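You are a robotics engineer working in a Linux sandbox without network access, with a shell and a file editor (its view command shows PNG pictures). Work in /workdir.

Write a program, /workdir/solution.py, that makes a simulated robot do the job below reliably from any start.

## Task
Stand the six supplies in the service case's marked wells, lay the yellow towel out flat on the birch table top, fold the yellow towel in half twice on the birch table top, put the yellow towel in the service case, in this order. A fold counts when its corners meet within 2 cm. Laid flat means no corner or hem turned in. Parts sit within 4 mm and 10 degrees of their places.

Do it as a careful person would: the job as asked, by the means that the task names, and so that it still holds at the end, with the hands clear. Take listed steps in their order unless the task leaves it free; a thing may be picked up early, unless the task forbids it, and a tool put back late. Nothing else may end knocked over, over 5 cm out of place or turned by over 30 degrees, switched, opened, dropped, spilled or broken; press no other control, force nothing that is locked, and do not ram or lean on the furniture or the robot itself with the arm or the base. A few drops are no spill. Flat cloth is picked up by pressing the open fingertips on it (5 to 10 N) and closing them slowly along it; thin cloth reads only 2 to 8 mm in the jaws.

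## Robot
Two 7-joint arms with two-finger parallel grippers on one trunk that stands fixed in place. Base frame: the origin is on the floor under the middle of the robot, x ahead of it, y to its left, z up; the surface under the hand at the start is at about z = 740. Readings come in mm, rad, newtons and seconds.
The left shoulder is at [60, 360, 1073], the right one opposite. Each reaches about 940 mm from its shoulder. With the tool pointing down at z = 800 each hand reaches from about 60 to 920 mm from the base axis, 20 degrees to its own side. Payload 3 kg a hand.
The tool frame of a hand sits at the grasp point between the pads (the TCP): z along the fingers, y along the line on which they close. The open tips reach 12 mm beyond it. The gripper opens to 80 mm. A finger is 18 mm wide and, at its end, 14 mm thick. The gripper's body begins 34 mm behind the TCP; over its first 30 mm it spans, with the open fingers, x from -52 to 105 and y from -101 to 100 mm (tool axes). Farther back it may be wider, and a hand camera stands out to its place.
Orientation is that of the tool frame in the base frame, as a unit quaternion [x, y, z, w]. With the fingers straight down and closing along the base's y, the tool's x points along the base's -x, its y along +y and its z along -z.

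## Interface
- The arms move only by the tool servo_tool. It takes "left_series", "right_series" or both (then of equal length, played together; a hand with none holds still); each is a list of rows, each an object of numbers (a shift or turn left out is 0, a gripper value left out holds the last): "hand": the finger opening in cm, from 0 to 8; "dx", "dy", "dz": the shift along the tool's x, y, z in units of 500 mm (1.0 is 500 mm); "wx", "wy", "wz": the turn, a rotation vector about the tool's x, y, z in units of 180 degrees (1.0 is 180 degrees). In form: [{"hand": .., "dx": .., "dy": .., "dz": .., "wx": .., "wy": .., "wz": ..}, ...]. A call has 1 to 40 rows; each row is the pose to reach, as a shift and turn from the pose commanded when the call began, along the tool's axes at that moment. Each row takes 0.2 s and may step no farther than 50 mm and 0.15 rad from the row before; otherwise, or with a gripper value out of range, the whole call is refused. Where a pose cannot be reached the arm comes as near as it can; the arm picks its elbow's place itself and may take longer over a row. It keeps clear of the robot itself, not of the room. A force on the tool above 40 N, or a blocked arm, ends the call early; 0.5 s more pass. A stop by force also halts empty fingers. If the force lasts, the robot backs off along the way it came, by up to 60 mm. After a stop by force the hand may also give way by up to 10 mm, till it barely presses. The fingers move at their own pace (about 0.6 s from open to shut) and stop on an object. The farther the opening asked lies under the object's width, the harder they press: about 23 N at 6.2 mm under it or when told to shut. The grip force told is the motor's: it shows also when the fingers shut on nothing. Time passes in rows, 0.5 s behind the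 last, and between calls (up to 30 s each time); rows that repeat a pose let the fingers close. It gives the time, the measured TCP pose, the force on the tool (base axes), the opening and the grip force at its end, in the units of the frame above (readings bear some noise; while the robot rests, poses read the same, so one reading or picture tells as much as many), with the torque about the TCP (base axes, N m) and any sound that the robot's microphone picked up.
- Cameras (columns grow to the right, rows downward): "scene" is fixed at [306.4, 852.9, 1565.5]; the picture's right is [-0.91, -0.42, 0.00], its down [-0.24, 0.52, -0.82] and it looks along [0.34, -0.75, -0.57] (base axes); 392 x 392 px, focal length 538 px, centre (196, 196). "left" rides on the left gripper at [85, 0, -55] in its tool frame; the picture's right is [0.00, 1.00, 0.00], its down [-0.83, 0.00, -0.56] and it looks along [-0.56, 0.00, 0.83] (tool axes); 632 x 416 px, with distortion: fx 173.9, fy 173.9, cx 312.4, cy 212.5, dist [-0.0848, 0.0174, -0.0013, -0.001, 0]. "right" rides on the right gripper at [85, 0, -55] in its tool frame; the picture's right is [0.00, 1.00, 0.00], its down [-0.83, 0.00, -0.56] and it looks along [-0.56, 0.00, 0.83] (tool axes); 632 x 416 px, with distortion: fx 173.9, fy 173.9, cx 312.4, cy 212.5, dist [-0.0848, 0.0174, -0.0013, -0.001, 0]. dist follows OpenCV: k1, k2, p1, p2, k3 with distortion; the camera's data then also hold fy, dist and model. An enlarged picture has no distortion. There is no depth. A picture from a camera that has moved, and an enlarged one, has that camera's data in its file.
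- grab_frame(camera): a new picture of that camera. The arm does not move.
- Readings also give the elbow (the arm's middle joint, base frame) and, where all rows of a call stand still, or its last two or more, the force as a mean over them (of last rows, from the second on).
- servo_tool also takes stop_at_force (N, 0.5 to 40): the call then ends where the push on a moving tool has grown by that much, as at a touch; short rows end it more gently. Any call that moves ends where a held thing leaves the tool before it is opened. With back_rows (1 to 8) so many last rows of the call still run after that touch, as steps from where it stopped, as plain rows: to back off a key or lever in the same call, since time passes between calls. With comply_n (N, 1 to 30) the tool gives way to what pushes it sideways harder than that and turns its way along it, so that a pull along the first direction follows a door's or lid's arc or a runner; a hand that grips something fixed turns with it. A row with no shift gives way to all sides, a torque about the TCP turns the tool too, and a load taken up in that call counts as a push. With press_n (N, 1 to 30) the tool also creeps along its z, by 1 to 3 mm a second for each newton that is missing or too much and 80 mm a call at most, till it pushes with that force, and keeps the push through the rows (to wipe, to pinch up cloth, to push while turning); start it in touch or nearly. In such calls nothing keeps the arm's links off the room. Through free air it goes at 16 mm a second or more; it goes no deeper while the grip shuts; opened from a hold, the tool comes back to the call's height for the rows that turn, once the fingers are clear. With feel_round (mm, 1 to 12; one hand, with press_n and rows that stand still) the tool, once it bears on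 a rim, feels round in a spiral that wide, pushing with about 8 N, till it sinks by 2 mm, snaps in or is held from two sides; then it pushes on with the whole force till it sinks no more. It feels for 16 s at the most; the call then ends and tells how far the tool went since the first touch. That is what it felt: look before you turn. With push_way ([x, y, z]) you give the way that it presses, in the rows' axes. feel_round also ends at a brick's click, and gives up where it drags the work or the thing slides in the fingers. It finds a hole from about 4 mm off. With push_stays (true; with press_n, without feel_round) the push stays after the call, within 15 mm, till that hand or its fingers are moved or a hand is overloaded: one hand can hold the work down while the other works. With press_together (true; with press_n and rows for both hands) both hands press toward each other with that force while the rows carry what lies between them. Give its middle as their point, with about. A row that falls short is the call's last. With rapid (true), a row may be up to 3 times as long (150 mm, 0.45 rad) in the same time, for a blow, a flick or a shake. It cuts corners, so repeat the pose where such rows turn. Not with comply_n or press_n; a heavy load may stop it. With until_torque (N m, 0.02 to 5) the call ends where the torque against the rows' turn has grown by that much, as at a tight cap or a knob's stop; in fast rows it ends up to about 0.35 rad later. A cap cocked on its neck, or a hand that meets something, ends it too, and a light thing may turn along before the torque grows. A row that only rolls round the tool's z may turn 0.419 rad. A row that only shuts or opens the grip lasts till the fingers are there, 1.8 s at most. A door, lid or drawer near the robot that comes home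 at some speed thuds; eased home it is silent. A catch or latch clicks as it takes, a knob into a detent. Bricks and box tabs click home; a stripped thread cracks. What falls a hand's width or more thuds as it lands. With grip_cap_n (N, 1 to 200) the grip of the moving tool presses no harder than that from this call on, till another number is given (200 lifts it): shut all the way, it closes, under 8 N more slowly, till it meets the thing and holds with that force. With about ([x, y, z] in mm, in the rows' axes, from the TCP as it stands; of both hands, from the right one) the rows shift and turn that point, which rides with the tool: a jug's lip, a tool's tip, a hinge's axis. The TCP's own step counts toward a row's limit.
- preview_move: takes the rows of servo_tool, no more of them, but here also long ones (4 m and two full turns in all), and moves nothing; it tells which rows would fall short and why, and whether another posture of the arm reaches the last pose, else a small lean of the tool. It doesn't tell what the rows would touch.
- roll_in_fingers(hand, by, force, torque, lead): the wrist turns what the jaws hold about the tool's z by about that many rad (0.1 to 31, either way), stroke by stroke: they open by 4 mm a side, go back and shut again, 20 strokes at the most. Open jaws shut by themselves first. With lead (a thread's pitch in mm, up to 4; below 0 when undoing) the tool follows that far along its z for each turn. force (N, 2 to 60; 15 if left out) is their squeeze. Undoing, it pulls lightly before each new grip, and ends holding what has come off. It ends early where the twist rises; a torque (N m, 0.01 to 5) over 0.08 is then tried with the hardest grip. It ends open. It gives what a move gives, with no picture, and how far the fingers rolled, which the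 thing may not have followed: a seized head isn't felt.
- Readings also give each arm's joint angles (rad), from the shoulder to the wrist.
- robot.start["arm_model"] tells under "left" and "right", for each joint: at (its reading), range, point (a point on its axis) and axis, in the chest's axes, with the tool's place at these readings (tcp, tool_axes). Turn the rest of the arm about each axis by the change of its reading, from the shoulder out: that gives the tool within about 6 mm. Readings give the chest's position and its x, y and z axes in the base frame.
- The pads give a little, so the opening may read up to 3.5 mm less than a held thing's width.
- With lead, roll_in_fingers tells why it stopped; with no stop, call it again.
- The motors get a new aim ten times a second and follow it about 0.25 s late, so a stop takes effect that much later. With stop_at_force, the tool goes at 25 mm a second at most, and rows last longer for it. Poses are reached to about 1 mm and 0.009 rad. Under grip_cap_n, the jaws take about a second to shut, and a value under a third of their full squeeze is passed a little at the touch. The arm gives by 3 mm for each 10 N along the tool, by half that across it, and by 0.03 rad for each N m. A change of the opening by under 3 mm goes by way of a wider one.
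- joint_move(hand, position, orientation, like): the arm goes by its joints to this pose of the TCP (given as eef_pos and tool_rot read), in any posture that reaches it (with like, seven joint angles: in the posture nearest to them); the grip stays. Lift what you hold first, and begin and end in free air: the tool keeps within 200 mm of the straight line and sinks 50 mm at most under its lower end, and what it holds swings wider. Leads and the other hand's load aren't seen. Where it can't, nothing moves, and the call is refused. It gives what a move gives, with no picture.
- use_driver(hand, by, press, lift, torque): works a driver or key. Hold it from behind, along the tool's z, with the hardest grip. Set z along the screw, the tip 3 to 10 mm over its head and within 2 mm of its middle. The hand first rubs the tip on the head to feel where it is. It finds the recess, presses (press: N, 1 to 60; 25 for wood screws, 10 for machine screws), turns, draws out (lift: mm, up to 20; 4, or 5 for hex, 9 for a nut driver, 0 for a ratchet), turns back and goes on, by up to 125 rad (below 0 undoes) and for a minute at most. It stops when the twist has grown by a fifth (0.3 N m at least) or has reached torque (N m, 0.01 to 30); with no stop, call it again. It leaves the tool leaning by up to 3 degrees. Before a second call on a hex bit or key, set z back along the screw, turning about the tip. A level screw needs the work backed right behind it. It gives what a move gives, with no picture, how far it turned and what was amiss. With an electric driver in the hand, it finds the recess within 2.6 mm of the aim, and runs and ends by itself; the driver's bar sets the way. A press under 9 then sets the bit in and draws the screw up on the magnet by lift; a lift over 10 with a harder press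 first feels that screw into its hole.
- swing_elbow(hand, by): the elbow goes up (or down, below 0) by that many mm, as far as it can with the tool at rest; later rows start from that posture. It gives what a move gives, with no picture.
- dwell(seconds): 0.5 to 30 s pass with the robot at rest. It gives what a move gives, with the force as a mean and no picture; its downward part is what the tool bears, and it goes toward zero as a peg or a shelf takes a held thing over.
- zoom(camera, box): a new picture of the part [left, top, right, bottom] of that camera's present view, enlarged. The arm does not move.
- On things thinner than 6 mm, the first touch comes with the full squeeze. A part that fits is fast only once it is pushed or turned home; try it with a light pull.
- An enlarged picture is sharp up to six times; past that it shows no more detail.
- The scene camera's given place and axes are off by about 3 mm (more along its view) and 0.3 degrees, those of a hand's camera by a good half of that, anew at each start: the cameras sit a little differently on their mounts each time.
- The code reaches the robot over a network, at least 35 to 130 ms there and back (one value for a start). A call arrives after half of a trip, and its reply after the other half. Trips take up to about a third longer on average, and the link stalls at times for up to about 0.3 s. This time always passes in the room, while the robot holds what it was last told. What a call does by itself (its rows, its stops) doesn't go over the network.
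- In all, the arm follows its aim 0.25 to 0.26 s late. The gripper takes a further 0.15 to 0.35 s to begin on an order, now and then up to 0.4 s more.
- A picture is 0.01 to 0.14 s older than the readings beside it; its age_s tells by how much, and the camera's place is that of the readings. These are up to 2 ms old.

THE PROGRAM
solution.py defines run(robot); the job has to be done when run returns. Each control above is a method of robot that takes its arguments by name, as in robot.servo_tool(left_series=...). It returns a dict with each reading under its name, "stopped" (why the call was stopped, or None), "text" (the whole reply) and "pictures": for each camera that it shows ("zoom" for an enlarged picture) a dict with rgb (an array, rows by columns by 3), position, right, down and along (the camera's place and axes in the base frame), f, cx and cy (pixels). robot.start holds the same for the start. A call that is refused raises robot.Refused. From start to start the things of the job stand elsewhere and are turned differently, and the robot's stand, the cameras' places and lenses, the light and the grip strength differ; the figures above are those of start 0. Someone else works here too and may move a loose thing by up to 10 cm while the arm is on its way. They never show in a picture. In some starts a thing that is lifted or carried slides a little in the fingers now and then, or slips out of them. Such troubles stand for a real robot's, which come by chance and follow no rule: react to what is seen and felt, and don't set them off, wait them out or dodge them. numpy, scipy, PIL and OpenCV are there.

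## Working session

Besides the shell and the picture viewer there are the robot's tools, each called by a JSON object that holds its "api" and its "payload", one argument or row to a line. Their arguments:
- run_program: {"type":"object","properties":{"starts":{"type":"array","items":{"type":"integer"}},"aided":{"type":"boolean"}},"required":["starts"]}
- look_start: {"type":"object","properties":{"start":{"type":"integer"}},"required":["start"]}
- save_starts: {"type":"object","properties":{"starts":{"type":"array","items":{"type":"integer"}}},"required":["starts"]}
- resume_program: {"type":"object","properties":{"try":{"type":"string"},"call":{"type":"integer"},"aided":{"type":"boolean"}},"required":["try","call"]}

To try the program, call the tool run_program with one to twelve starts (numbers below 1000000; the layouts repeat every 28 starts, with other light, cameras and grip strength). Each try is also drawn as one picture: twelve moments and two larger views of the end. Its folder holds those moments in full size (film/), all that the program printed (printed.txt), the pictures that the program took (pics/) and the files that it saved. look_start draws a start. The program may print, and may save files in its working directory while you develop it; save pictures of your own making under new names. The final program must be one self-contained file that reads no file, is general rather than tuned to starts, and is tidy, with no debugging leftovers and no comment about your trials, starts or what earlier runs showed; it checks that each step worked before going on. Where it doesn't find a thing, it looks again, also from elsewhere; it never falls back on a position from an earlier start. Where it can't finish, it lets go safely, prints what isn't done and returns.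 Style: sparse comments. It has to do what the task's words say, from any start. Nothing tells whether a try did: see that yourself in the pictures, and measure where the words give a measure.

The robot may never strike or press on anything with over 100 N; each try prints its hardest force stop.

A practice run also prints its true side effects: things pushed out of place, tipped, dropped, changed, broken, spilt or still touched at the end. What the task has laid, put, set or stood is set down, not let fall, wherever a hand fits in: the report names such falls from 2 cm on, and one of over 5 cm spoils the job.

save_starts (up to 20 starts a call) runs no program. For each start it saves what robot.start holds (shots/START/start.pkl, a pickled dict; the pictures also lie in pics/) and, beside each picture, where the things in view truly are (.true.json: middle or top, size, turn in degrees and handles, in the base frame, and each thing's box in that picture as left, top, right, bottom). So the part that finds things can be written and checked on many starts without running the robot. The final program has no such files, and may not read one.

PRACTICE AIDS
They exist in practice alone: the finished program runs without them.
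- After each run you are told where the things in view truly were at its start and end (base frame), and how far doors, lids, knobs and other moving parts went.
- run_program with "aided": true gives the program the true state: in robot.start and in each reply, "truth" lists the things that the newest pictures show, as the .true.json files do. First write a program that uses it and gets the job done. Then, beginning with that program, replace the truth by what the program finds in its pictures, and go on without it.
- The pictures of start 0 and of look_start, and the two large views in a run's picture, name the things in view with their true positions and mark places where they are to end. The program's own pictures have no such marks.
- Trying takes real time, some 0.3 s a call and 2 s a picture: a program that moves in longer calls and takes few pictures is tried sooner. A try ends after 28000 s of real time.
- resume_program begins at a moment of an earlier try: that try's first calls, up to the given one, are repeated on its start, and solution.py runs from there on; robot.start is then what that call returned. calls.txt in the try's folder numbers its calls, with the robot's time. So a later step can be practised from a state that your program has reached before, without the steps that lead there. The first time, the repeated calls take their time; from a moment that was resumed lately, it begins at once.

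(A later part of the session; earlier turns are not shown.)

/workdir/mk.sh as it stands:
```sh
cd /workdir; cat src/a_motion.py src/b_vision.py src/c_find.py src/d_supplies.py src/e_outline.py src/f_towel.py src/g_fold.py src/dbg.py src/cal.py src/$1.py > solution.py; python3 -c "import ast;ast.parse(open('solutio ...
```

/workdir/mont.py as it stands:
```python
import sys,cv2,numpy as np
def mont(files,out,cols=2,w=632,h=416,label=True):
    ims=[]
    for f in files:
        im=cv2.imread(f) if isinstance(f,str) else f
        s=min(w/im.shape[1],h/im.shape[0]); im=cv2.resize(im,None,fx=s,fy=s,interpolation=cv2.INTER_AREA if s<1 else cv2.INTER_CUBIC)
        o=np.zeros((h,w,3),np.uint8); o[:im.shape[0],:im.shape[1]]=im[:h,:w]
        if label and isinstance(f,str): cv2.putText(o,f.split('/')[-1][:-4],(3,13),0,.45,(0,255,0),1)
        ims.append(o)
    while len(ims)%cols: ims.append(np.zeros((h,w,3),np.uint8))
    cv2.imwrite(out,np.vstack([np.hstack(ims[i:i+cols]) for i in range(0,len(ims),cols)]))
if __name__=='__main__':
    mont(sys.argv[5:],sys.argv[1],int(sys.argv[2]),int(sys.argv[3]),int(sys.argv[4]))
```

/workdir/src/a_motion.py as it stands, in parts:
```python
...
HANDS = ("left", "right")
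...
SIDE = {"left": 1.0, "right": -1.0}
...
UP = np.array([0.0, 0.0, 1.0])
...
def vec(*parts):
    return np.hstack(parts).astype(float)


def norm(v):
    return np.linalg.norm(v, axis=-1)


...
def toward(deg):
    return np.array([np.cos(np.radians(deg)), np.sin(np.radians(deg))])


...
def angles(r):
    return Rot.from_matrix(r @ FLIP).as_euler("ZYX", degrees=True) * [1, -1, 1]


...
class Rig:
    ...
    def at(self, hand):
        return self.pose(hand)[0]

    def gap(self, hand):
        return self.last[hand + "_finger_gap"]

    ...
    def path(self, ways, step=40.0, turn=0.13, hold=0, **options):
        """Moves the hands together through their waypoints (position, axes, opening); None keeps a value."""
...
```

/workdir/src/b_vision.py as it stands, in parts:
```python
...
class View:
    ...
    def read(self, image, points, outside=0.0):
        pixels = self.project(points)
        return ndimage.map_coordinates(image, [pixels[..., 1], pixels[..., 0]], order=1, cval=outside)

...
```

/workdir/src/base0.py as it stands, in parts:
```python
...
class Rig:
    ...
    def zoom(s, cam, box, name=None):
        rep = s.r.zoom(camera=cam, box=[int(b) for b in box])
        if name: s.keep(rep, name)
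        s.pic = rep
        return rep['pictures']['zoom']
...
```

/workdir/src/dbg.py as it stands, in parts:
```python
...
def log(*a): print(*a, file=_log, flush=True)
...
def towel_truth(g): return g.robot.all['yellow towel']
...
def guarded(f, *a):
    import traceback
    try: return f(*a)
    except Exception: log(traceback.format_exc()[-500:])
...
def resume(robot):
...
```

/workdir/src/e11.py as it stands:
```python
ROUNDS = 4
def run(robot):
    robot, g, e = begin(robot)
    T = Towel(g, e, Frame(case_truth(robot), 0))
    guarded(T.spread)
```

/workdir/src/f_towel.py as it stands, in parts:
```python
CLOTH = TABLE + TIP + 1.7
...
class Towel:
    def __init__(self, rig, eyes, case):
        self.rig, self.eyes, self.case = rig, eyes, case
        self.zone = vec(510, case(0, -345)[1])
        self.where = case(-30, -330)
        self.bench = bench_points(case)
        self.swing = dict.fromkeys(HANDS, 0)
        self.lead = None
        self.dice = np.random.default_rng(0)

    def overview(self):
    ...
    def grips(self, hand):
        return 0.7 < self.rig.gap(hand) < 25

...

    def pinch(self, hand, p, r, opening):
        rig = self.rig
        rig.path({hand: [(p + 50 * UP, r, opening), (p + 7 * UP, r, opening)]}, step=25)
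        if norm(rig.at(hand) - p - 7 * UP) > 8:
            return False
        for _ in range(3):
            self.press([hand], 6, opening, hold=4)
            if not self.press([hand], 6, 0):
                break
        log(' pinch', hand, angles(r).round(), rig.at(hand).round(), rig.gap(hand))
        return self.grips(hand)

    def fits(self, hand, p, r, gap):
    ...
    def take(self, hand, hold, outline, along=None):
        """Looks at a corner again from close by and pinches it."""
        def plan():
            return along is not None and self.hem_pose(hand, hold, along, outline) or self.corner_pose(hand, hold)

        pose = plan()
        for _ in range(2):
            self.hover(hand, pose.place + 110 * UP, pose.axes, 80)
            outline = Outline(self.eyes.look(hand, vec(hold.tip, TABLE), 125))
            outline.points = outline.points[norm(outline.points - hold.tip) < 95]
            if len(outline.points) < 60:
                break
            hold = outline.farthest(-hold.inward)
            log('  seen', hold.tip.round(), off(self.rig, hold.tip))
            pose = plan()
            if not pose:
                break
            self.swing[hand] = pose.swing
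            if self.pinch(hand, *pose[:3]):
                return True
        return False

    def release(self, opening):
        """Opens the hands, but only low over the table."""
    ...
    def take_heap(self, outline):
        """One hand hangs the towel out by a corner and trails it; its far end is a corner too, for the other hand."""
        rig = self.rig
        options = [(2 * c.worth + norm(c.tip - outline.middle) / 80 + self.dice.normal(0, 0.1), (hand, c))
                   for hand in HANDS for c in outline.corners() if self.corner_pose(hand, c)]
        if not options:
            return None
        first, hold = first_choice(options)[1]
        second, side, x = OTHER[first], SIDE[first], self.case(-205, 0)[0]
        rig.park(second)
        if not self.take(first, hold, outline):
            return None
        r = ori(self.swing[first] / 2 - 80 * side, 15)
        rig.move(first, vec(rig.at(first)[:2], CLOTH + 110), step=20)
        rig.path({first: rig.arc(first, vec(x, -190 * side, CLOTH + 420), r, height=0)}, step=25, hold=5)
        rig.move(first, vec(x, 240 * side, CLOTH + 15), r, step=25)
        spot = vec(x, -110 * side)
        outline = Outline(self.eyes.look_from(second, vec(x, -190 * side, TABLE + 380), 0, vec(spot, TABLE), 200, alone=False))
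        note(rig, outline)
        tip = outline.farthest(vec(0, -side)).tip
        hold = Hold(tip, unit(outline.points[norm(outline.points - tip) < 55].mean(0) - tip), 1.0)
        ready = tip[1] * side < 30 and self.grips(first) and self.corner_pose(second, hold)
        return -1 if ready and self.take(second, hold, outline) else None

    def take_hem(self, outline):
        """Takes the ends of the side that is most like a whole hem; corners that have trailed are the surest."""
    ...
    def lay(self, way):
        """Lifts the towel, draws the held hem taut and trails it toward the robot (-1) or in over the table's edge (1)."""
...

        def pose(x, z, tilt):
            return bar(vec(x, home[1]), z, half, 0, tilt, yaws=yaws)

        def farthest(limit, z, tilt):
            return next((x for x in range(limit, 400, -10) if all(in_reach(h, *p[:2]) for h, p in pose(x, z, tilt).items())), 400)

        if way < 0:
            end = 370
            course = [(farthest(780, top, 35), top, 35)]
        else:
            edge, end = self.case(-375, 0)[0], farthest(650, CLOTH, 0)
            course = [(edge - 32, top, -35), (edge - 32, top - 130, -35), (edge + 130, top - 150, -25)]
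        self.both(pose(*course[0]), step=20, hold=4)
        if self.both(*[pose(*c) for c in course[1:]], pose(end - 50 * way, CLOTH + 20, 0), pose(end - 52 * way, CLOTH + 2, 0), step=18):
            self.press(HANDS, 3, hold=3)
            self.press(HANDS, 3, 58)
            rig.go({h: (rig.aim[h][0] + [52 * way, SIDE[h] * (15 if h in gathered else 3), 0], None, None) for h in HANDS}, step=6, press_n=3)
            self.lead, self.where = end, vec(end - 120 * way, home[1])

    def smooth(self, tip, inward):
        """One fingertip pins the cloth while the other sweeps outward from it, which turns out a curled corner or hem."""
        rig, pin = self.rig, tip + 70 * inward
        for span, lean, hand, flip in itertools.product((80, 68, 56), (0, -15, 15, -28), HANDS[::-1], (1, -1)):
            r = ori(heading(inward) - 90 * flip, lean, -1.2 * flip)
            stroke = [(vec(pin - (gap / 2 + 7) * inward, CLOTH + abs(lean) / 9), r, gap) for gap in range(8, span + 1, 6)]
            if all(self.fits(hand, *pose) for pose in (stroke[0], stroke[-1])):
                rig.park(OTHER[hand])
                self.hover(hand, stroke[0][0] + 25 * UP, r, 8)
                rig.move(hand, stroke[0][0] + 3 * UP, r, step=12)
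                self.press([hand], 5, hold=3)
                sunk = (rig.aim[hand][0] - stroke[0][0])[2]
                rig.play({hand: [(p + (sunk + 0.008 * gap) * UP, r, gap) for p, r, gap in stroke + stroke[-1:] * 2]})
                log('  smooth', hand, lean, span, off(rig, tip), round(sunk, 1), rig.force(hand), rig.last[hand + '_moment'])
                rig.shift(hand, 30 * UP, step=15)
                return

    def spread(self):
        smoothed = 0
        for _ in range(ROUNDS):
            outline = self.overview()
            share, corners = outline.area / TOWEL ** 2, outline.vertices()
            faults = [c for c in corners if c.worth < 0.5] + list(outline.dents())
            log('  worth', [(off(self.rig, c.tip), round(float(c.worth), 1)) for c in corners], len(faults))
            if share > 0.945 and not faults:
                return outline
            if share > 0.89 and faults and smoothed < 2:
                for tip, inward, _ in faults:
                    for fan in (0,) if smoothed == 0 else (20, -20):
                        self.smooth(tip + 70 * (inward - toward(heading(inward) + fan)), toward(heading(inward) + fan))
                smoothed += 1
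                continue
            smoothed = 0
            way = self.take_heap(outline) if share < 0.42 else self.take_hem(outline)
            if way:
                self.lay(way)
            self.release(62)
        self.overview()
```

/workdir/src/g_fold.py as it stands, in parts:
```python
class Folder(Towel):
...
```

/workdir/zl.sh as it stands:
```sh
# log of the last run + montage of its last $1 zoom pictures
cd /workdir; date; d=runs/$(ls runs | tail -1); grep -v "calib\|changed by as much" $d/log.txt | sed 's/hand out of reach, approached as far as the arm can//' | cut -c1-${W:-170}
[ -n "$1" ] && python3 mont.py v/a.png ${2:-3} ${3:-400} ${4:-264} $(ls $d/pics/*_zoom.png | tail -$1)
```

{"api": "run_program", "payload": {
  "starts": [0,1,2,3,8,14],
  "aided": true
}}

```text
start 0: the program ran to its end; ended at 291 s after 115 calls; force stops 0; side effects: none; picture: runs/072_start0/film.png
truly, at the start (base frame, mm): air duster can middle [828.0, 158.0, 789.0], turned -57.0 degrees; screen cleaner bottle middle [848.0, -76.0, 781.0], turned 119.0 degrees; foam swab tube middle [849.0, 237.0, 782.0], turned -38.0 degrees; thermal paste jar middle [776.0, -109.0, 763.0], turned -56.0 degrees; fan oil bottle middle [833.0, -10.0, 773.0], turned 117.0 degrees; solder coil tube middle [869.0, 47.0, 776.0], turned 113.0 degrees; yellow towel middle [671.0, -217.0, 762.0], its own corners [[778.0, -180.0, 751.0], [730.0, -235.0, 741.0], [642.0, -309.0, 751.0], [615.0, -114.0, 741.0]], 19% lying open; birch table top top [711.0, 15.0, 740.0], turned 90.0 degrees; service case top [671.0, 47.0, 747.0], turned 90.0 degrees; tube amplifier chassis middle [691.0, 565.0, 799.0], turned -90.0 degrees; preamp tube middle [699.0, 777.0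, 782.0], turned -10.0 degrees; blue t-shirt middle [556.0, -604.0, 781.0], its own corners (two of the hem, then the upper outer ends) [[420.0, -560.0, 742.0], [556.0, -586.0, 741.0], [470.0, -680.0, 743.0], [486.0, -525.0, 741.0]], the middle of its top edge [695.0, -612.0, 749.0], 13% lying open
truly, at the end (base frame, mm): air duster can middle [828.0, 158.0, 789.0], turned -57.0 degrees; screen cleaner bottle middle [848.0, -76.0, 781.0], turned 119.0 degrees; foam swab tube middle [849.0, 237.0, 782.0], turned -38.0 degrees; thermal paste jar middle [776.0, -109.0, 763.0], turned -56.0 degrees; fan oil bottle middle [833.0, -10.0, 773.0], turned 117.0 degrees; solder coil tube middle [869.0, 47.0, 776.0], turned 113.0 degrees; yellow towel middle [550.0, -252.0, 743.0], its own corners [[625.0, -113.0, 741.0], [650.0, -416.0, 741.0], [390.0, -393.0, 742.0], [424.0, -79.0, 743.0]], 80% lying open; birch table top top [711.0, 15.0, 740.0], turned 90.0 degrees; service case top [671.0, 47.0, 747.0], turned 90.0 degrees; tube amplifier chassis middle [691.0, 565.0, 799.0], turned -90.0 degrees; amplifier knob middle [621.0, 365.0, 749.0], turned -130.0 degrees; amplifier knob middle [621.0, 305.0, 749.0], turned -65.0 degrees; blue t-shirt middle [556.0, -604.0, 781.0], its own corners (two of the hem, then the upper outer ends) [[420.0, -560.0, 742.0], [556.0, -586.0, 741.0], [470.0, -680.0, 743.0], [486.0, -525.0, 741.0]], the middle of its top edge [695.0, -612.0, 749.0], 13% lying open; amplifier knob middle [677.0, 365.0, 749.0], turned -30.0 degrees

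start 1: the program ran to its end; ended at 292 s after 123 calls; force stops 4, the hardest at 41 N; side effects: none; picture: runs/072_start1/film.png
truly, at the start (base frame, mm): air duster can middle [819.0, 12.0, 789.0], turned -53.0 degrees; screen cleaner bottle middle [790.0, -180.0, 781.0], turned 74.0 degrees; foam swab tube middle [765.0, 86.0, 782.0], turned -42.0 degrees; thermal paste jar middle [769.0, -75.0, 763.0], turned 136.0 degrees; fan oil bottle middle [810.0, -236.0, 773.0], turned -70.0 degrees; solder coil tube middle [829.0, -76.0, 776.0], turned -100.0 degrees; yellow towel middle [598.0, -334.0, 763.0], its own corners [[678.0, -277.0, 741.0], [652.0, -369.0, 741.0], [542.0, -382.0, 756.0], [547.0, -207.0, 741.0]], 22% lying open; birch table top top [661.0, -135.0, 740.0], turned 90.0 degrees; service case top [621.0, -103.0, 747.0], turned 90.0 degrees; service case middle [621.0, -60.0, 756.0], turned -90.0 degrees; amplifier knob middle [571.0, 155.0, 749.0], turned -65.0 degrees; amplifier knob middle [627.0, 155.0, 749.0], turned -110.0 degrees; fuse cap middle [683.0, 155.0, 753.0], turned -90.0 degrees; amplifier knob middle [571.0, 215.0, 749.0], turned -130.0 degrees; tube shield middle [739.0, 155.0, 771.0], turned -90.0 degrees; amplifier knob middle [627.0, 215.0, 749.0], turned -30.0 degrees
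truly, at the end (base frame, mm): air duster can middle [819.0, 12.0, 789.0], turned -53.0 degrees; screen cleaner bottle middle [790.0, -180.0, 781.0], turned 74.0 degrees; foam swab tube middle [765.0, 86.0, 782.0], turned -42.0 degrees; thermal paste jar middle [769.0, -75.0, 763.0], turned 136.0 degrees; fan oil bottle middle [810.0, -236.0, 773.0], turned -70.0 degrees; solder coil tube middle [829.0, -76.0, 776.0], turned -100.0 degrees; yellow towel middle [389.0, -458.0, 748.0], its own corners [[349.0, -625.0, 741.0], [371.0, -491.0, 742.0], [387.0, -238.0, 743.0], [521.0, -441.0, 760.0]], 40% lying open; birch table top top [661.0, -135.0, 740.0], turned 90.0 degrees; service case top [621.0, -103.0, 747.0], turned 90.0 degrees; cartridge fuse middle [595.0, 627.0, 760.0], turned 90.0 degrees; preamp tube middle [649.0, 627.0, 782.0], turned -10.0 degrees; pilot bulb middle [595.0, 733.0, 763.0], turned -90.0 degrees; power tube middle [703.0, 627.0, 796.0], turned -125.0 degrees; tube amplifier chassis middle [641.0, 415.0, 799.0], turned -90.0 degrees; preamp tube middle [649.0, 733.0, 782.0], turned -50.0 degrees; tube block middle [676.0, 680.0, 750.0], turned -90.0 degrees

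start 2: the program ran to its end; ended at 287 s after 115 calls; force stops 3, the hardest at 40 N; side effects: none; picture: runs/072_start2/film.png
truly, at the start (base frame, mm): air duster can middle [805.0, 205.0, 789.0], turned -64.0 degrees; screen cleaner bottle middle [754.0, 69.0, 781.0], turned 169.0 degrees; foam swab tube middle [799.0, 270.0, 782.0], turned -26.0 degrees; thermal paste jar middle [711.0, -44.0, 763.0], turned -108.0 degrees; fan oil bottle middle [814.0, 135.0, 773.0], turned -86.0 degrees; solder coil tube middle [792.0, 16.0, 776.0], turned -65.0 degrees; yellow towel middle [572.0, -133.0, 759.0], its own corners [[688.0, -130.0, 744.0], [641.0, -169.0, 741.0], [538.0, -218.0, 741.0], [514.0, -4.0, 741.0]], 29% lying open; birch table top top [661.0, 65.0, 740.0], turned 90.0 degrees; service case top [621.0, 97.0, 747.0], turned 90.0 degrees; tube shield middle [739.0, 355.0, 771.0], turned -90.0 degrees; service case middle [621.0, 140.0, 756.0], turned -90.0 degrees; fuse cap middle [683.0, 355.0, 753.0], turned -90.0 degrees; amplifier knob middle [627.0, 355.0, 749.0], turned -110.0 degrees; amplifier knob middle [571.0, 355.0, 749.0], turned -65.0 degrees; tube shield middle [795.0, 355.0, 771.0], turned -90.0 degrees; amplifier knob middle [627.0, 415.0, 749.0], turned -30.0 degrees
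truly, at the end (base frame, mm): air duster can middle [805.0, 205.0, 789.0], turned -64.0 degrees; screen cleaner bottle middle [754.0, 69.0, 781.0], turned 169.0 degrees; foam swab tube middle [799.0, 270.0, 782.0], turned -26.0 degrees; thermal paste jar middle [711.0, -44.0, 763.0], turned -108.0 degrees; fan oil bottle middle [814.0, 135.0, 773.0], turned -86.0 degrees; solder coil tube middle [792.0, 16.0, 776.0], turned -65.0 degrees; yellow towel middle [554.0, -219.0, 744.0], its own corners [[393.0, -175.0, 741.0], [632.0, -42.0, 741.0], [636.0, -334.0, 744.0], [475.0, -406.0, 742.0]], 67% lying open; birch table top top [661.0, 65.0, 740.0], turned 90.0 degrees; service case top [621.0, 97.0, 747.0], turned 90.0 degrees; tube amplifier chassis middle [641.0, 615.0, 799.0], turned -90.0 degrees; amplifier knob middle [571.0, 415.0, 749.0], turned -130.0 degrees; amplifier knob middle [571.0, 355.0, 749.0], turned -65.0 degrees; amplifier knob middle [627.0, 415.0, 749.0], turned -30.0 degrees; amplifier knob middle [627.0, 355.0, 749.0], turned -110.0 degrees; amplifier knob middle [683.0, 415.0, 749.0], turned -80.0 degrees; cartridge fuse middle [595.0, 827.0, 760.0], turned 90.0 degrees

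start 3: the program ran to its end; ended at 276 s after 112 calls; force stops 0; side effects: none; picture: runs/072_start3/film.png
truly, at the start (base frame, mm): air duster can middle [809.0, 240.0, 789.0], turned -155.0 degrees; screen cleaner bottle middle [820.0, 2.0, 781.0], turned 170.0 degrees; foam swab tube middle [793.0, 318.0, 782.0], turned -17.0 degrees; thermal paste jar middle [778.0, 113.0, 763.0], turned -98.0 degrees; fan oil bottle middle [739.0, -26.0, 773.0], turned 1.0 degrees; solder coil tube middle [786.0, 182.0, 776.0], turned 40.0 degrees; yellow towel middle [585.0, -127.0, 759.0], its own corners [[707.0, -152.0, 744.0], [634.0, -182.0, 741.0], [528.0, -202.0, 742.0], [582.0, 13.0, 741.0]], 31% lying open; birch table top top [661.0, 115.0, 740.0], turned 90.0 degrees; service case top [621.0, 147.0, 747.0], turned 90.0 degrees; service case middle [621.0, 190.0, 756.0], turned -90.0 degrees; amplifier knob middle [571.0, 405.0, 749.0], turned -65.0 degrees; amplifier knob middle [627.0, 405.0, 749.0], turned -110.0 degrees; blue t-shirt middle [506.0, -504.0, 781.0], its own corners (two of the hem, then the upper outer ends) [[370.0, -460.0, 742.0], [506.0, -486.0, 741.0], [420.0, -580.0, 743.0], [436.0, -425.0, 741.0]], the middle of its top edge [645.0, -512.0, 749.0], 13% lying open; amplifier knob middle [571.0, 465.0, 749.0], turned -130.0 degrees; fuse cap middle [683.0, 405.0, 753.0], turned -90.0 degrees; amplifier knob middle [627.0, 465.0, 749.0], turned -30.0 degrees
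truly, at the end (base frame, mm): air duster can middle [809.0, 240.0, 789.0], turned -155.0 degrees; screen cleaner bottle middle [820.0, 2.0, 781.0], turned 170.0 degrees; foam swab tube middle [793.0, 318.0, 782.0], turned -17.0 degrees; thermal paste jar middle [778.0, 113.0, 763.0], turned -98.0 degrees; fan oil bottle middle [739.0, -26.0, 773.0], turned 0.0 degrees; solder coil tube middle [786.0, 182.0, 776.0], turned 40.0 degrees; yellow towel middle [523.0, -113.0, 744.0], its own corners [[373.0, 33.0, 741.0], [578.0, 10.0, 757.0], [578.0, -256.0, 741.0], [401.0, -274.0, 751.0]], 75% lying open; birch table top top [661.0, 115.0, 740.0], turned 90.0 degrees; service case top [621.0, 147.0, 747.0], turned 90.0 degrees; amplifier knob middle [571.0, 465.0, 749.0], turned -130.0 degrees; amplifier knob middle [571.0, 405.0, 749.0], turned -65.0 degrees; tube amplifier chassis middle [641.0, 665.0, 799.0], turned -90.0 degrees; amplifier knob middle [627.0, 465.0, 749.0], turned -30.0 degrees; amplifier knob middle [627.0, 405.0, 749.0], turned -110.0 degrees; amplifier knob middle [683.0, 465.0, 749.0], turned -80.0 degrees; fuse cap middle [683.0, 405.0, 753.0], turned -90.0 degrees

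start 8: the program ran to its end; ended at 165 s after 70 calls; force stops 0; side effects: none; picture: runs/072_start8/film.png
truly, at the start (base frame, mm): air duster can middle [810.0, 54.0, 789.0], turned 121.0 degrees; screen cleaner bottle middle [812.0, -43.0, 781.0], turned -49.0 degrees; foam swab tube middle [795.0, 178.0, 782.0], turned -23.0 degrees; thermal paste jar middle [771.0, -136.0, 763.0], turned 17.0 degrees; fan oil bottle middle [785.0, 131.0, 773.0], turned 80.0 degrees; solder coil tube middle [753.0, 70.0, 776.0], turned 121.0 degrees; yellow towel middle [586.0, -249.0, 760.0], its own corners [[697.0, -229.0, 744.0], [661.0, -278.0, 741.0], [558.0, -337.0, 741.0], [509.0, -128.0, 744.0]], 24% lying open; birch table top top [661.0, -35.0, 740.0], turned 90.0 degrees; service case top [621.0, -3.0, 747.0], turned 90.0 degrees; amplifier knob middle [571.0, 255.0, 749.0], turned -65.0 degrees; amplifier knob middle [627.0, 255.0, 749.0], turned -110.0 degrees; amplifier knob middle [571.0, 315.0, 749.0], turned -130.0 degrees; fuse cap middle [683.0, 255.0, 753.0], turned -90.0 degrees; amplifier knob middle [627.0, 315.0, 749.0], turned -30.0 degrees; tube shield middle [739.0, 255.0, 771.0], turned -90.0 degrees; amplifier knob middle [683.0, 315.0, 749.0], turned -80.0 degrees
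truly, at the end (base frame, mm): air duster can middle [810.0, 54.0, 789.0], turned 121.0 degrees; screen cleaner bottle middle [812.0, -43.0, 781.0], turned -49.0 degrees; foam swab tube middle [795.0, 178.0, 782.0], turned -23.0 degrees; thermal paste jar middle [771.0, -136.0, 763.0], turned 17.0 degrees; fan oil bottle middle [785.0, 131.0, 773.0], turned 80.0 degrees; solder coil tube middle [753.0, 70.0, 776.0], turned 121.0 degrees; yellow towel middle [517.0, -298.0, 741.0], its own corners [[675.0, -453.0, 741.0], [367.0, -452.0, 758.0], [360.0, -141.0, 743.0], [673.0, -149.0, 745.0]], 99% lying open; birch table top top [661.0, -35.0, 740.0], turned 90.0 degrees; service case top [621.0, -3.0, 747.0], turned 90.0 degrees; tube amplifier chassis middle [641.0, 515.0, 799.0], turned -90.0 degrees; cartridge fuse middle [595.0, 727.0, 760.0], turned 90.0 degrees; preamp tube middle [649.0, 727.0, 782.0], turned -10.0 degrees; amplifier knob middle [571.0, 315.0, 749.0], turned -130.0 degrees; power tube middle [703.0, 727.0, 796.0], turned -125.0 degrees; pilot bulb middle [595.0, 833.0, 763.0], turned -90.0 degrees; amplifier knob middle [627.0, 315.0, 749.0], turned -30.0 degrees

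start 14: the program ran to its end; ended at 360 s after 141 calls; force stops 5, the hardest at 40 N; side effects: none; picture: runs/072_start14/film.png
truly, at the start (base frame, mm): air duster can middle [766.0, 233.0, 789.0], turned -118.0 degrees; screen cleaner bottle middle [812.0, 3.0, 781.0], turned 73.0 degrees; foam swab tube middle [786.0, 292.0, 782.0], turned -17.0 degrees; thermal paste jar middle [653.0, 50.0, 763.0], turned 178.0 degrees; fan oil bottle middle [819.0, 344.0, 773.0], turned 86.0 degrees; solder coil tube middle [821.0, 173.0, 776.0], turned -136.0 degrees; yellow towel middle [613.0, -76.0, 764.0], its own corners [[715.0, -77.0, 750.0], [656.0, -123.0, 741.0], [540.0, -120.0, 743.0], [599.0, 40.0, 741.0]], 20% lying open; birch table top top [661.0, 165.0, 740.0], turned 90.0 degrees; service case top [621.0, 197.0, 747.0], turned 90.0 degrees; blue t-shirt middle [506.0, -454.0, 781.0], its own corners (two of the hem, then the upper outer ends) [[370.0, -410.0, 742.0], [506.0, -436.0, 741.0], [420.0, -530.0, 743.0], [436.0, -375.0, 741.0]], the middle of its top edge [645.0, -462.0, 749.0], 13% lying open; tube amplifier chassis middle [641.0, 715.0, 799.0], turned -90.0 degrees; amplifier knob middle [571.0, 515.0, 749.0], turned -130.0 degrees
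truly, at the end (base frame, mm): air duster can middle [766.0, 233.0, 789.0], turned -118.0 degrees; screen cleaner bottle middle [812.0, 3.0, 781.0], turned 73.0 degrees; foam swab tube middle [786.0, 292.0, 782.0], turned -17.0 degrees; thermal paste jar middle [663.0, 57.0, 763.0], turned -167.0 degrees; fan oil bottle middle [819.0, 344.0, 773.0], turned 86.0 degrees; solder coil tube middle [821.0, 173.0, 776.0], turned -136.0 degrees; yellow towel middle [584.0, -61.0, 744.0], its own corners [[406.0, 83.0, 752.0], [684.0, -17.0, 756.0], [665.0, -263.0, 752.0], [678.0, 28.0, 741.0]], 52% lying open; birch table top top [661.0, 165.0, 740.0], turned 90.0 degrees; service case top [621.0, 197.0, 747.0], turned 90.0 degrees; amplifier knob middle [571.0, 515.0, 749.0], turned -130.0 degrees; amplifier knob middle [571.0, 455.0, 749.0], turned -65.0 degrees; amplifier knob middle [627.0, 515.0, 749.0], turned -30.0 degrees; amplifier knob middle [627.0, 455.0, 749.0], turned -110.0 degrees; tube amplifier chassis middle [641.0, 715.0, 799.0], turned -90.0 degrees; amplifier knob middle [683.0, 515.0, 749.0], turned -80.0 degrees; fuse cap middle [683.0, 455.0, 753.0], turned -90.0 degrees
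```

```bash
cd /workdir && sed -i 's/max(R,C),320,294/max(R,C),250,230/' tl.sh && C=5 X='pinch\|seen\|smooth\|worth' W=130 sh tl.sh | sed 's/ own=.*//; s/dict_values//'
```

```text
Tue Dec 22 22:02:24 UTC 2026
== runs/072_start0
view[7] t=11.4 area=0.194
view[19] t=41.8 area=0.326
 taut 310 3.0 2.7 ([0, 0])
view[40] t=95.6 area=0.551
 hem 1 -40 281 [(0.7, -40)]
 taut 254 3.1 3.9 ([None, None])
view[65] t=163.5 area=0.610
 hem 1 6 296 [(0.5, 6), (0.5, -81)]
 taut 276 5.7 3.8 ([None, 0])
view[90] t=225.4 area=0.760
 hem 1 1 302 [(0.6, 1), (0.4, -97), (-1.0, -7)]
 taut 275 2.9 3.5 ([None, None])
view[115] t=291.1 area=0.809
== runs/072_start1
view[7] t=10.8 area=0.220
view[17] t=36.6 area=0.188
view[25] t=49.0 area=0.221
view[37] t=81.6 area=0.262
 taut 310 3.3 3.7 ([-45, 0])
view[59] t=131.3 area=0.404
view[70] t=161.0 area=0.296
   [76] stopped in row 1 (left hand): the force on the tool passed its limit at 41 N (the readings are from after the stop); the c
   [77] stopped in row 4 (left hand): the force on the tool passed its limit at 40 N (the readings are from after the stop); the c
   [78] stopped in row 1 (left hand): the force on the tool passed its limit at 40 N (the readings are from after the stop); the c
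   [80] stopped in row 1 (left hand): the force on the tool passed its limit at 40 N (the readings are from after the stop); the c
 taut 310 52.9 3.8 ([0, 0])
view[90] t=204.7 area=0.155
view[101] t=234.9 area=0.310
 taut 310 3.1 4.1 ([0, 0])
view[123] t=291.8 area=0.387
== runs/072_start14
view[7] t=11.6 area=0.210
view[20] t=47.4 area=0.303
 taut 249 4.6 2.6 ([0, 0])
view[42] t=106.3 area=0.393
view[55] t=146.6 area=0.380
 taut 310 2.7 3.8 ([22, 0])
view[74] t=200.8 area=0.396
view[86] t=231.9 area=0.333
   [91] stopped in row 1 (right hand): the force on the tool passed its limit at 40 N (the readings are from after the stop); the 
   [93] stopped in row 1 (right hand): the force on the tool passed its limit at 40 N (the readings are from after the stop); the 
   [95] stopped in row 1 (right hand): the force on the tool passed its limit at 40 N (the readings are from after the stop); the 
 taut 310 2.6 3.5 ([0, 0])
view[114] t=292.2 area=0.485
 hem 1 -39 279 [(0.7, -39)]
   [118] stopped in row 5 (right hand): the force on the tool passed its limit at 40 N (the readings are from after the stop); the
   [119] stopped in row 1 (right hand): the force on the tool passed its limit at 40 N (the readings are from after the stop); the
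 taut 263 2.7 3.2 ([None, 0])
view[141] t=359.5 area=0.505
== runs/072_start2
view[7] t=10.2 area=0.284
view[19] t=43.6 area=0.392
 taut 310 3.5 3.3 ([22, 0])
   [33] stopped in row 2 (right hand): the force on the tool passed its limit at 40 N (the readings are from after the stop); the 
view[41] t=94.2 area=0.506
 hem 1 -44 273 [(0.6, -44)]
   [47] stopped in row 17 (right hand): the force on the tool passed its limit at 40 N (the readings are from after the stop); the
 taut 232 2.6 3.6 ([None, 0])
   [59] stopped in row 4 (right hand): the force on the tool passed its limit at 40 N (the readings are from after the stop); the 
view[65] t=154.5 area=0.714
 hem 1 -94 291 [(0.9, -94), (0.1, 6), (0.4, -93), (-0.6, -3)]
 taut 265 4.6 2.6 ([0, None])
view[90] t=222.9 area=0.676
 hem 1 4 302 [(-0.0, -80), (0.6, 4), (0.5, -71), (-0.5, 11)]
 taut 246 3.5 3.8 ([0, None])
view[115] t=286.4 area=0.676
== runs/072_start3
view[7] t=10.5 area=0.298
view[20] t=47.2 area=0.244
view[31] t=66.5 area=0.275
view[43] t=93.1 area=0.369
 taut 310 3.8 2.5 ([0, 0])
view[62] t=143.2 area=0.478
 hem 1 -62 299 [(0.7, 43), (1.0, -62)]
 taut 259 2.5 2.4 ([None, 0])
view[87] t=211.5 area=0.877
 hem 1 -99 298 [(1.0, -99), (0.7, -4), (0.8, -93), (0.1, -4)]
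 taut 254 1.2 2.6 ([0, None])
view[112] t=275.8 area=0.754
== runs/072_start8
view[8] t=11.8 area=0.239
view[21] t=45.9 area=0.370
 taut 310 3.4 2.3 ([0, 0])
view[43] t=94.3 area=0.523
 hem 1 39 298 [(0.8, -54), (1.0, 39)]
 taut 270 2.6 2.8 ([None, None])
view[70] t=164.7 area=0.993
```

View /workdir/v/a.png

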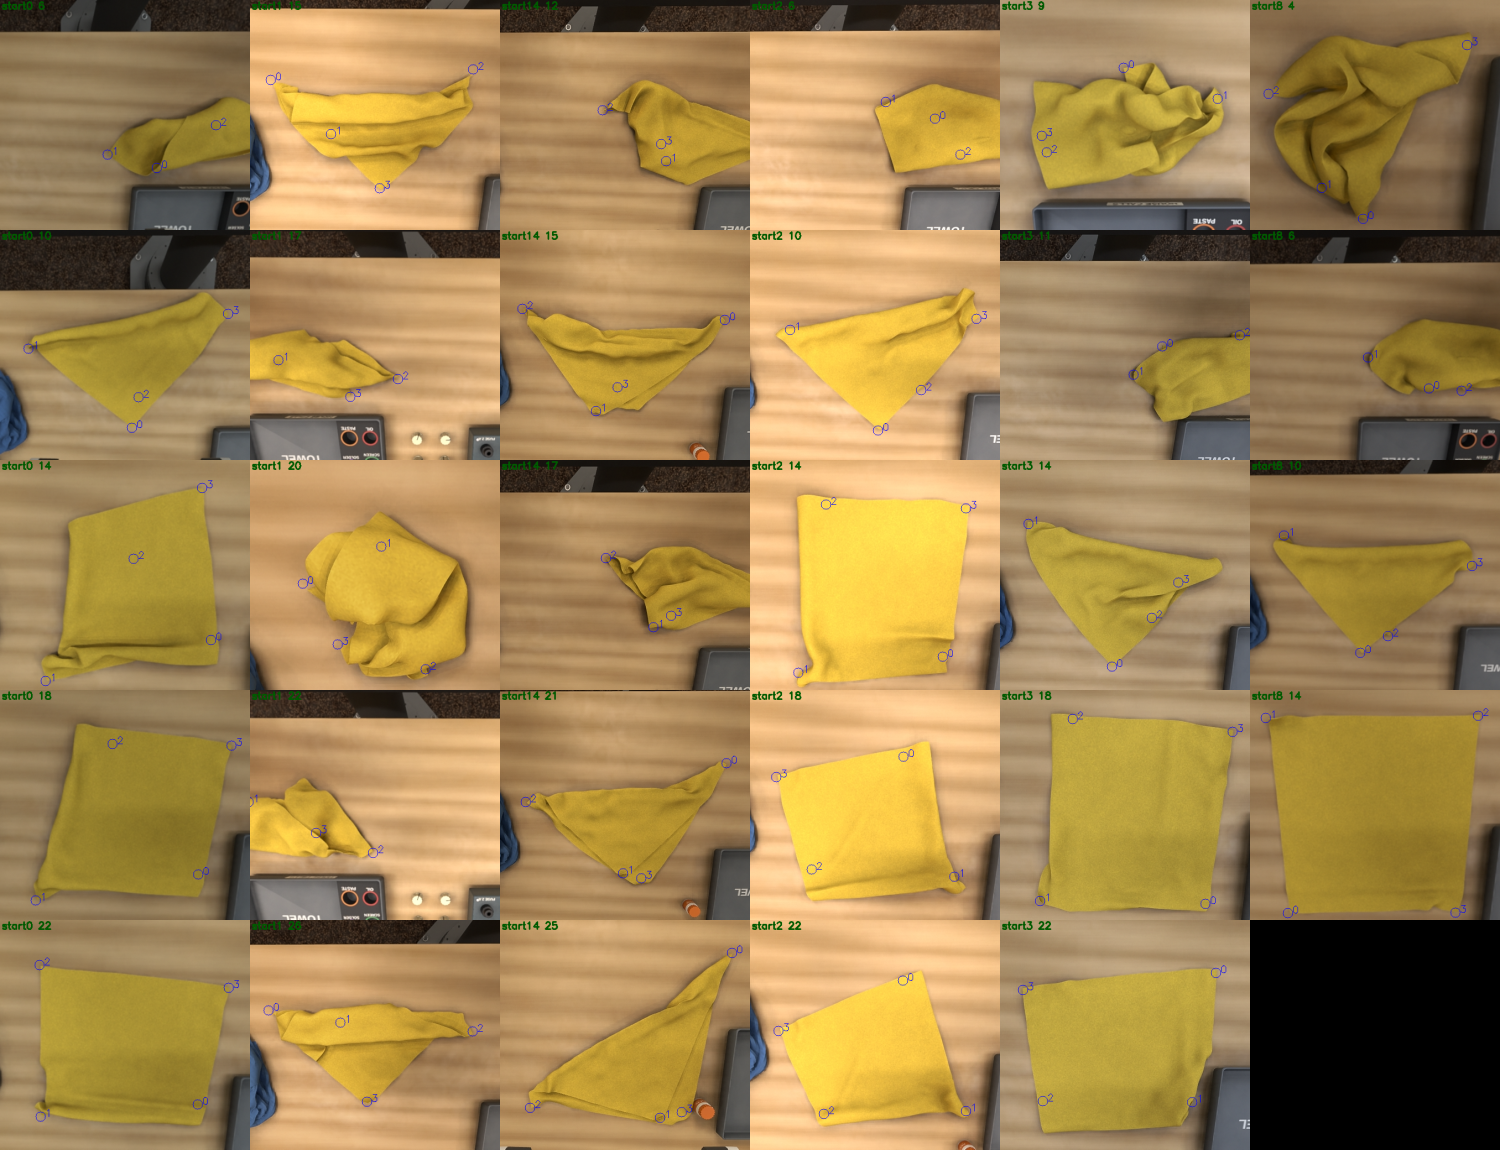

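```bash
cd /workdir && grep -h "pinch\|seen\|^view\| hem" runs/072_start0/log.txt | sed -n '7,24p' | cut -c1-125; cat > src/e18.py <<'EOF'
ROUNDS = 1
def run(robot):
    robot, g, e, case = resume(robot)
    T = Folder(g, e, case)
    def z():
        for h in HANDS: robot.zoom(camera=h, box=[232, 205, 392, 325])
    both, press = T.both, T.press
    def b2(*p, **k):
        if len(p) == 4: z(); both(*p[:-1], **k); z(); r = both(p[-1], **k); z(); return r
        return both(*p, **k)
    def p2(h, f, gap=None, **k):
        r = press(h, f, gap, **k)
        if gap == 58: z()
        return r
    T.both, T.press = b2, p2
    def go():
        T.where = vec(towel_truth(g)['centre'][:2]); T.lead = 370
        o = T.overview()
        way = T.take_hem(o); T.lay(way); z(); T.release(62); T.overview()
    guarded(go)
EOF
sh mk.sh e18
```

```text
view[40] t=95.6 area=0.551 own=[[571,-242,741],[395,-456,744],[499,-227,741],[331,-50,742]] open=0.56 top=776.0 
 hem 1 -40 281 [(0.7, -40)]
  seen [ 392. -455.] c1:3
 pinch right [50. -0.  0.] [ 386. -402.  754.] 4.0
  seen [ 572. -245.] c0:1
 pinch left [-130.   -0.    0.] [ 533. -230.  754.] 3.1
view[65] t=163.5 area=0.610 own=[[595,-130,741],[667,-413,743],[468,-260,741],[374,-161,744]] open=0.61 top=776.0 
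 hem 1 6 296 [(0.5, 6), (0.5, -81)]
  seen [ 665. -414.] c1:2
 pinch right [132.  -0.   0.] [ 643. -387.  754.] 12.1
  seen [ 633. -116.] c0:42
 pinch left [-84.  -0.   0.] [ 595. -133.  754.] 5.8
view[90] t=225.4 area=0.760 own=[[646,-112,741],[690,-408,757],[429,-267,741],[432,-78,743]] open=0.75 top=764.0 
 hem 1 1 302 [(0.6, 1), (0.4, -97), (-1.0, -7)]
  seen [ 687. -407.] c1:3
 pinch right [91. -0.  0.] [ 649. -387.  755.] 3.5
  seen [ 692. -110.] c0:45
 pinch left [-89.  -0.   0.] [ 652. -123.  755.] 2.9
```

{"api": "resume_program", "payload": {
  "try": "072_start0",
  "call": 40,
  "aided": true
}}

```text
start 0: the program ran to its end; ended at 170 s after 45 calls; force stops 0; side effects: none; picture: runs/073_start0/film.png
truly, at the start (base frame, mm): air duster can middle [828.0, 158.0, 789.0], turned -57.0 degrees; screen cleaner bottle middle [848.0, -76.0, 781.0], turned 119.0 degrees; foam swab tube middle [849.0, 237.0, 782.0], turned -38.0 degrees; thermal paste jar middle [776.0, -109.0, 763.0], turned -56.0 degrees; fan oil bottle middle [833.0, -10.0, 773.0], turned 117.0 degrees; solder coil tube middle [869.0, 47.0, 776.0], turned 113.0 degrees; yellow towel middle [671.0, -217.0, 762.0], its own corners [[778.0, -180.0, 751.0], [730.0, -235.0, 741.0], [642.0, -309.0, 751.0], [615.0, -114.0, 741.0]], 19% lying open; birch table top top [711.0, 15.0, 740.0], turned 90.0 degrees; service case top [671.0, 47.0, 747.0], turned 90.0 degrees; tube amplifier chassis middle [691.0, 565.0, 799.0], turned -90.0 degrees; preamp tube middle [699.0, 777.0, 782.0], turned -10.0 degrees; blue t-shirt middle [556.0, -604.0, 781.0], its own corners (two of the hem, then the upper outer ends) [[420.0, -560.0, 742.0], [556.0, -586.0, 741.0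], [470.0, -680.0, 743.0], [486.0, -525.0, 741.0]], the middle of its top edge [695.0, -612.0, 749.0], 13% lying open
truly, at the end (base frame, mm): air duster can middle [828.0, 158.0, 789.0], turned -57.0 degrees; screen cleaner bottle middle [848.0, -76.0, 781.0], turned 119.0 degrees; foam swab tube middle [849.0, 237.0, 782.0], turned -38.0 degrees; thermal paste jar middle [776.0, -109.0, 763.0], turned -56.0 degrees; fan oil bottle middle [833.0, -10.0, 773.0], turned 117.0 degrees; solder coil tube middle [869.0, 47.0, 776.0], turned 113.0 degrees; yellow towel middle [551.0, -274.0, 743.0], its own corners [[674.0, -120.0, 741.0], [684.0, -433.0, 743.0], [410.0, -436.0, 741.0], [394.0, -120.0, 743.0]], 90% lying open; birch table top top [711.0, 15.0, 740.0], turned 90.0 degrees; service case top [671.0, 47.0, 747.0], turned 90.0 degrees; tube amplifier chassis middle [691.0, 565.0, 799.0], turned -90.0 degrees; amplifier knob middle [621.0, 365.0, 749.0], turned -130.0 degrees; amplifier knob middle [621.0, 305.0, 749.0], turned -65.0 degrees; blue t-shirt middle [556.0, -604.0, 781.0], its own corners (two of the hem, then the upper outer ends) [[420.0, -560.0, 742.0], [556.0, -586.0, 741.0], [470.0, -680.0, 743.0], [486.0, -525.0, 741.0]], the middle of its top edge [695.0, -612.0, 749.0], 13% lying open; amplifier knob middle [677.0, 365.0, 749.0], turned -30.0 degrees
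```

```bash
cd /workdir && sh zl.sh 12 4 300 225
```

```text
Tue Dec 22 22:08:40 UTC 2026
view[9] t=100.2 area=0.545 own=[[571,-242,741],[395,-456,744],[499,-227,741],[331,-50,742]] open=0.56 top=776.0 
 hem 1 -41 279 [(0.7, -41)]
  seen [ 391. -454.] c1:5
 pinch right [49. -0.  0.] [ 384. -402.  754.] 3.7
  seen [ 570. -246.] c0:2
 pinch left [-131.   -0.    0.] [ 532. -232.  754.] 3.3
 taut 252 2.8 3.2 dict_values([None, None])
view[45] t=169.7 area=0.888 own=[[674,-120,741],[684,-433,743],[410,-436,741],[394,-120,743]] open=0.9 top=758.0 
```

View /workdir/v/a.png

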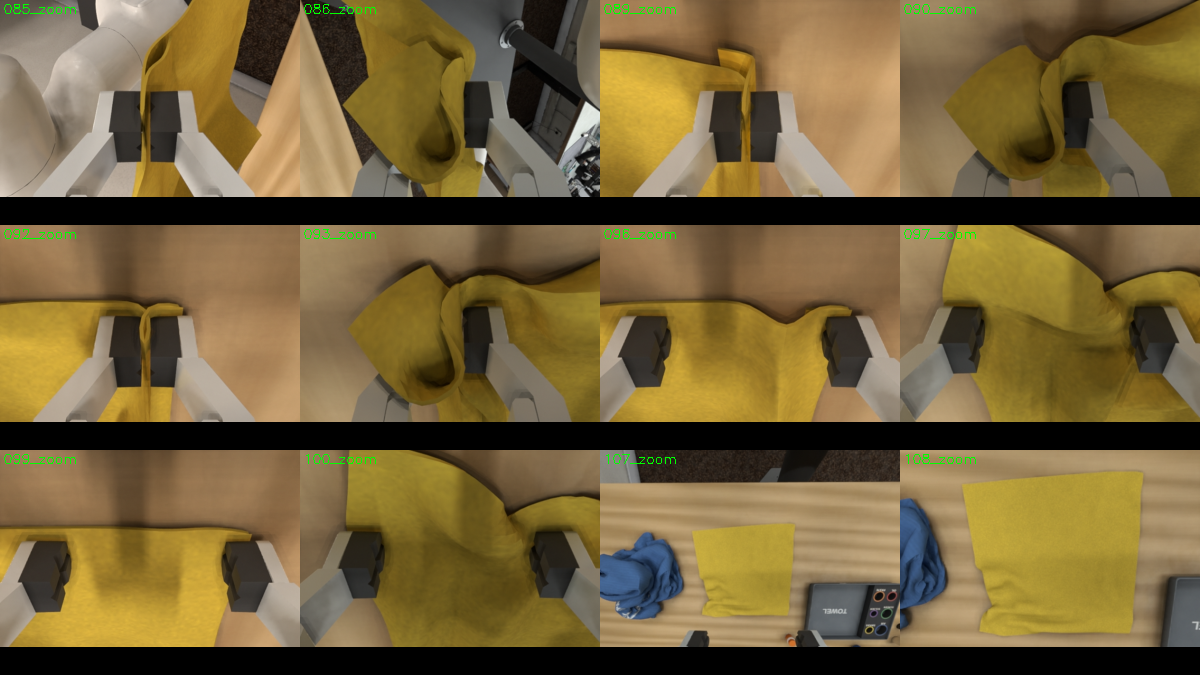

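```bash
cd /workdir && python3 - <<'EOF'
s=open('src/f_towel.py').read()
a=s.index("        if self.both(*[pose(*c) for c in course[1:]]"); b=s.index("    def smooth(")
s=s[:a]+'''        if not self.both(*[pose(*c) for c in course[1:]], pose(end - 30 * way, CLOTH + 40, -7 * way), step=18, hold=2):
            return
        # Backing down lets the strip beyond the ridge trail outward; the leading fingers then pull out the slack.
        self.both(pose(end - 38 * way, CLOTH + 22, -7 * way), pose(end - 58 * way, CLOTH + 4, -7 * way), step=6)
        self.touch(HANDS, 3)
        rig.path({h: [(rig.aim[h][0] + 0.06 * gap * UP, None, gap) for gap in range(10, 59, 8)] for h in HANDS}, hold=2)
        spots = {h: rig.aim[h][0] + [58 * way, SIDE[h] * (15 if h in gathered else 5), 0] for h in HANDS}
        for _ in range(3):
            if not rig.go({h: (vec(p[:2], rig.aim[h][0][2]), None, None) for h, p in spots.items()}, step=6, press_n=3):
                break
        self.lead, self.where = end, vec(end - 110 * way, home[1])

'''+s[b:]
s=s.replace('''    def pinch(self, hand, p, r, opening):''','''    def touch(self, hands, force, gap=None):
        return any(not self.press(hands, force, gap, hold=4) for _ in range(3))

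    def pinch(self, hand, p, r, opening, force=6):''')
s=s.replace('''            self.press([hand], 6, opening, hold=4)
            if not self.press([hand], 6, 0):
                break
        log(' pinch', hand, angles(r).round(), rig.at(hand).round(), rig.gap(hand))
        return self.grips(hand)
''','''            if self.touch([hand], force, opening) and not self.press([hand], force, 0):
                log(' pinch', hand, force, angles(r).round(), rig.at(hand).round(), rig.gap(hand))
                return self.grips(hand)
        return False
''')
s=s.replace('''        pose = plan()
        for _ in range(2):
''','''        pose = plan()
        for force in (3.5, 7):
''').replace("if self.pinch(hand, *pose[:3]):","if self.pinch(hand, *pose[:3], force):")
s=s.replace("norm(c.tip - outline.middle) / 80 + self","c.tip @ self.tail / 80 + self")
s=s.replace("        self.lead = None\n","        self.lead, self.tail = None, toward(125)\n")
s=s.replace('''        tip = outline.farthest(vec(0, -side)).tip
''','''        self.where, self.tail, self.lead = vec(x, 80 * side), vec(0, -side), None
        tip = outline.farthest(self.tail).tip
''').replace("ready = tip[1] * side < 30 and","ready = tip[1] * side < -40 and")
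s=s.replace("if share < 0.42 else","if share < (0.34 if self.lead else 0.45) else")
s=s.replace("end = 370","end = 375")
open('src/f_towel.py','w').write(s)
EOF
sed -i 's/ROUNDS = 4/ROUNDS = 5/' src/e11.py; sh mk.sh e11
```

```text
(no output)
```

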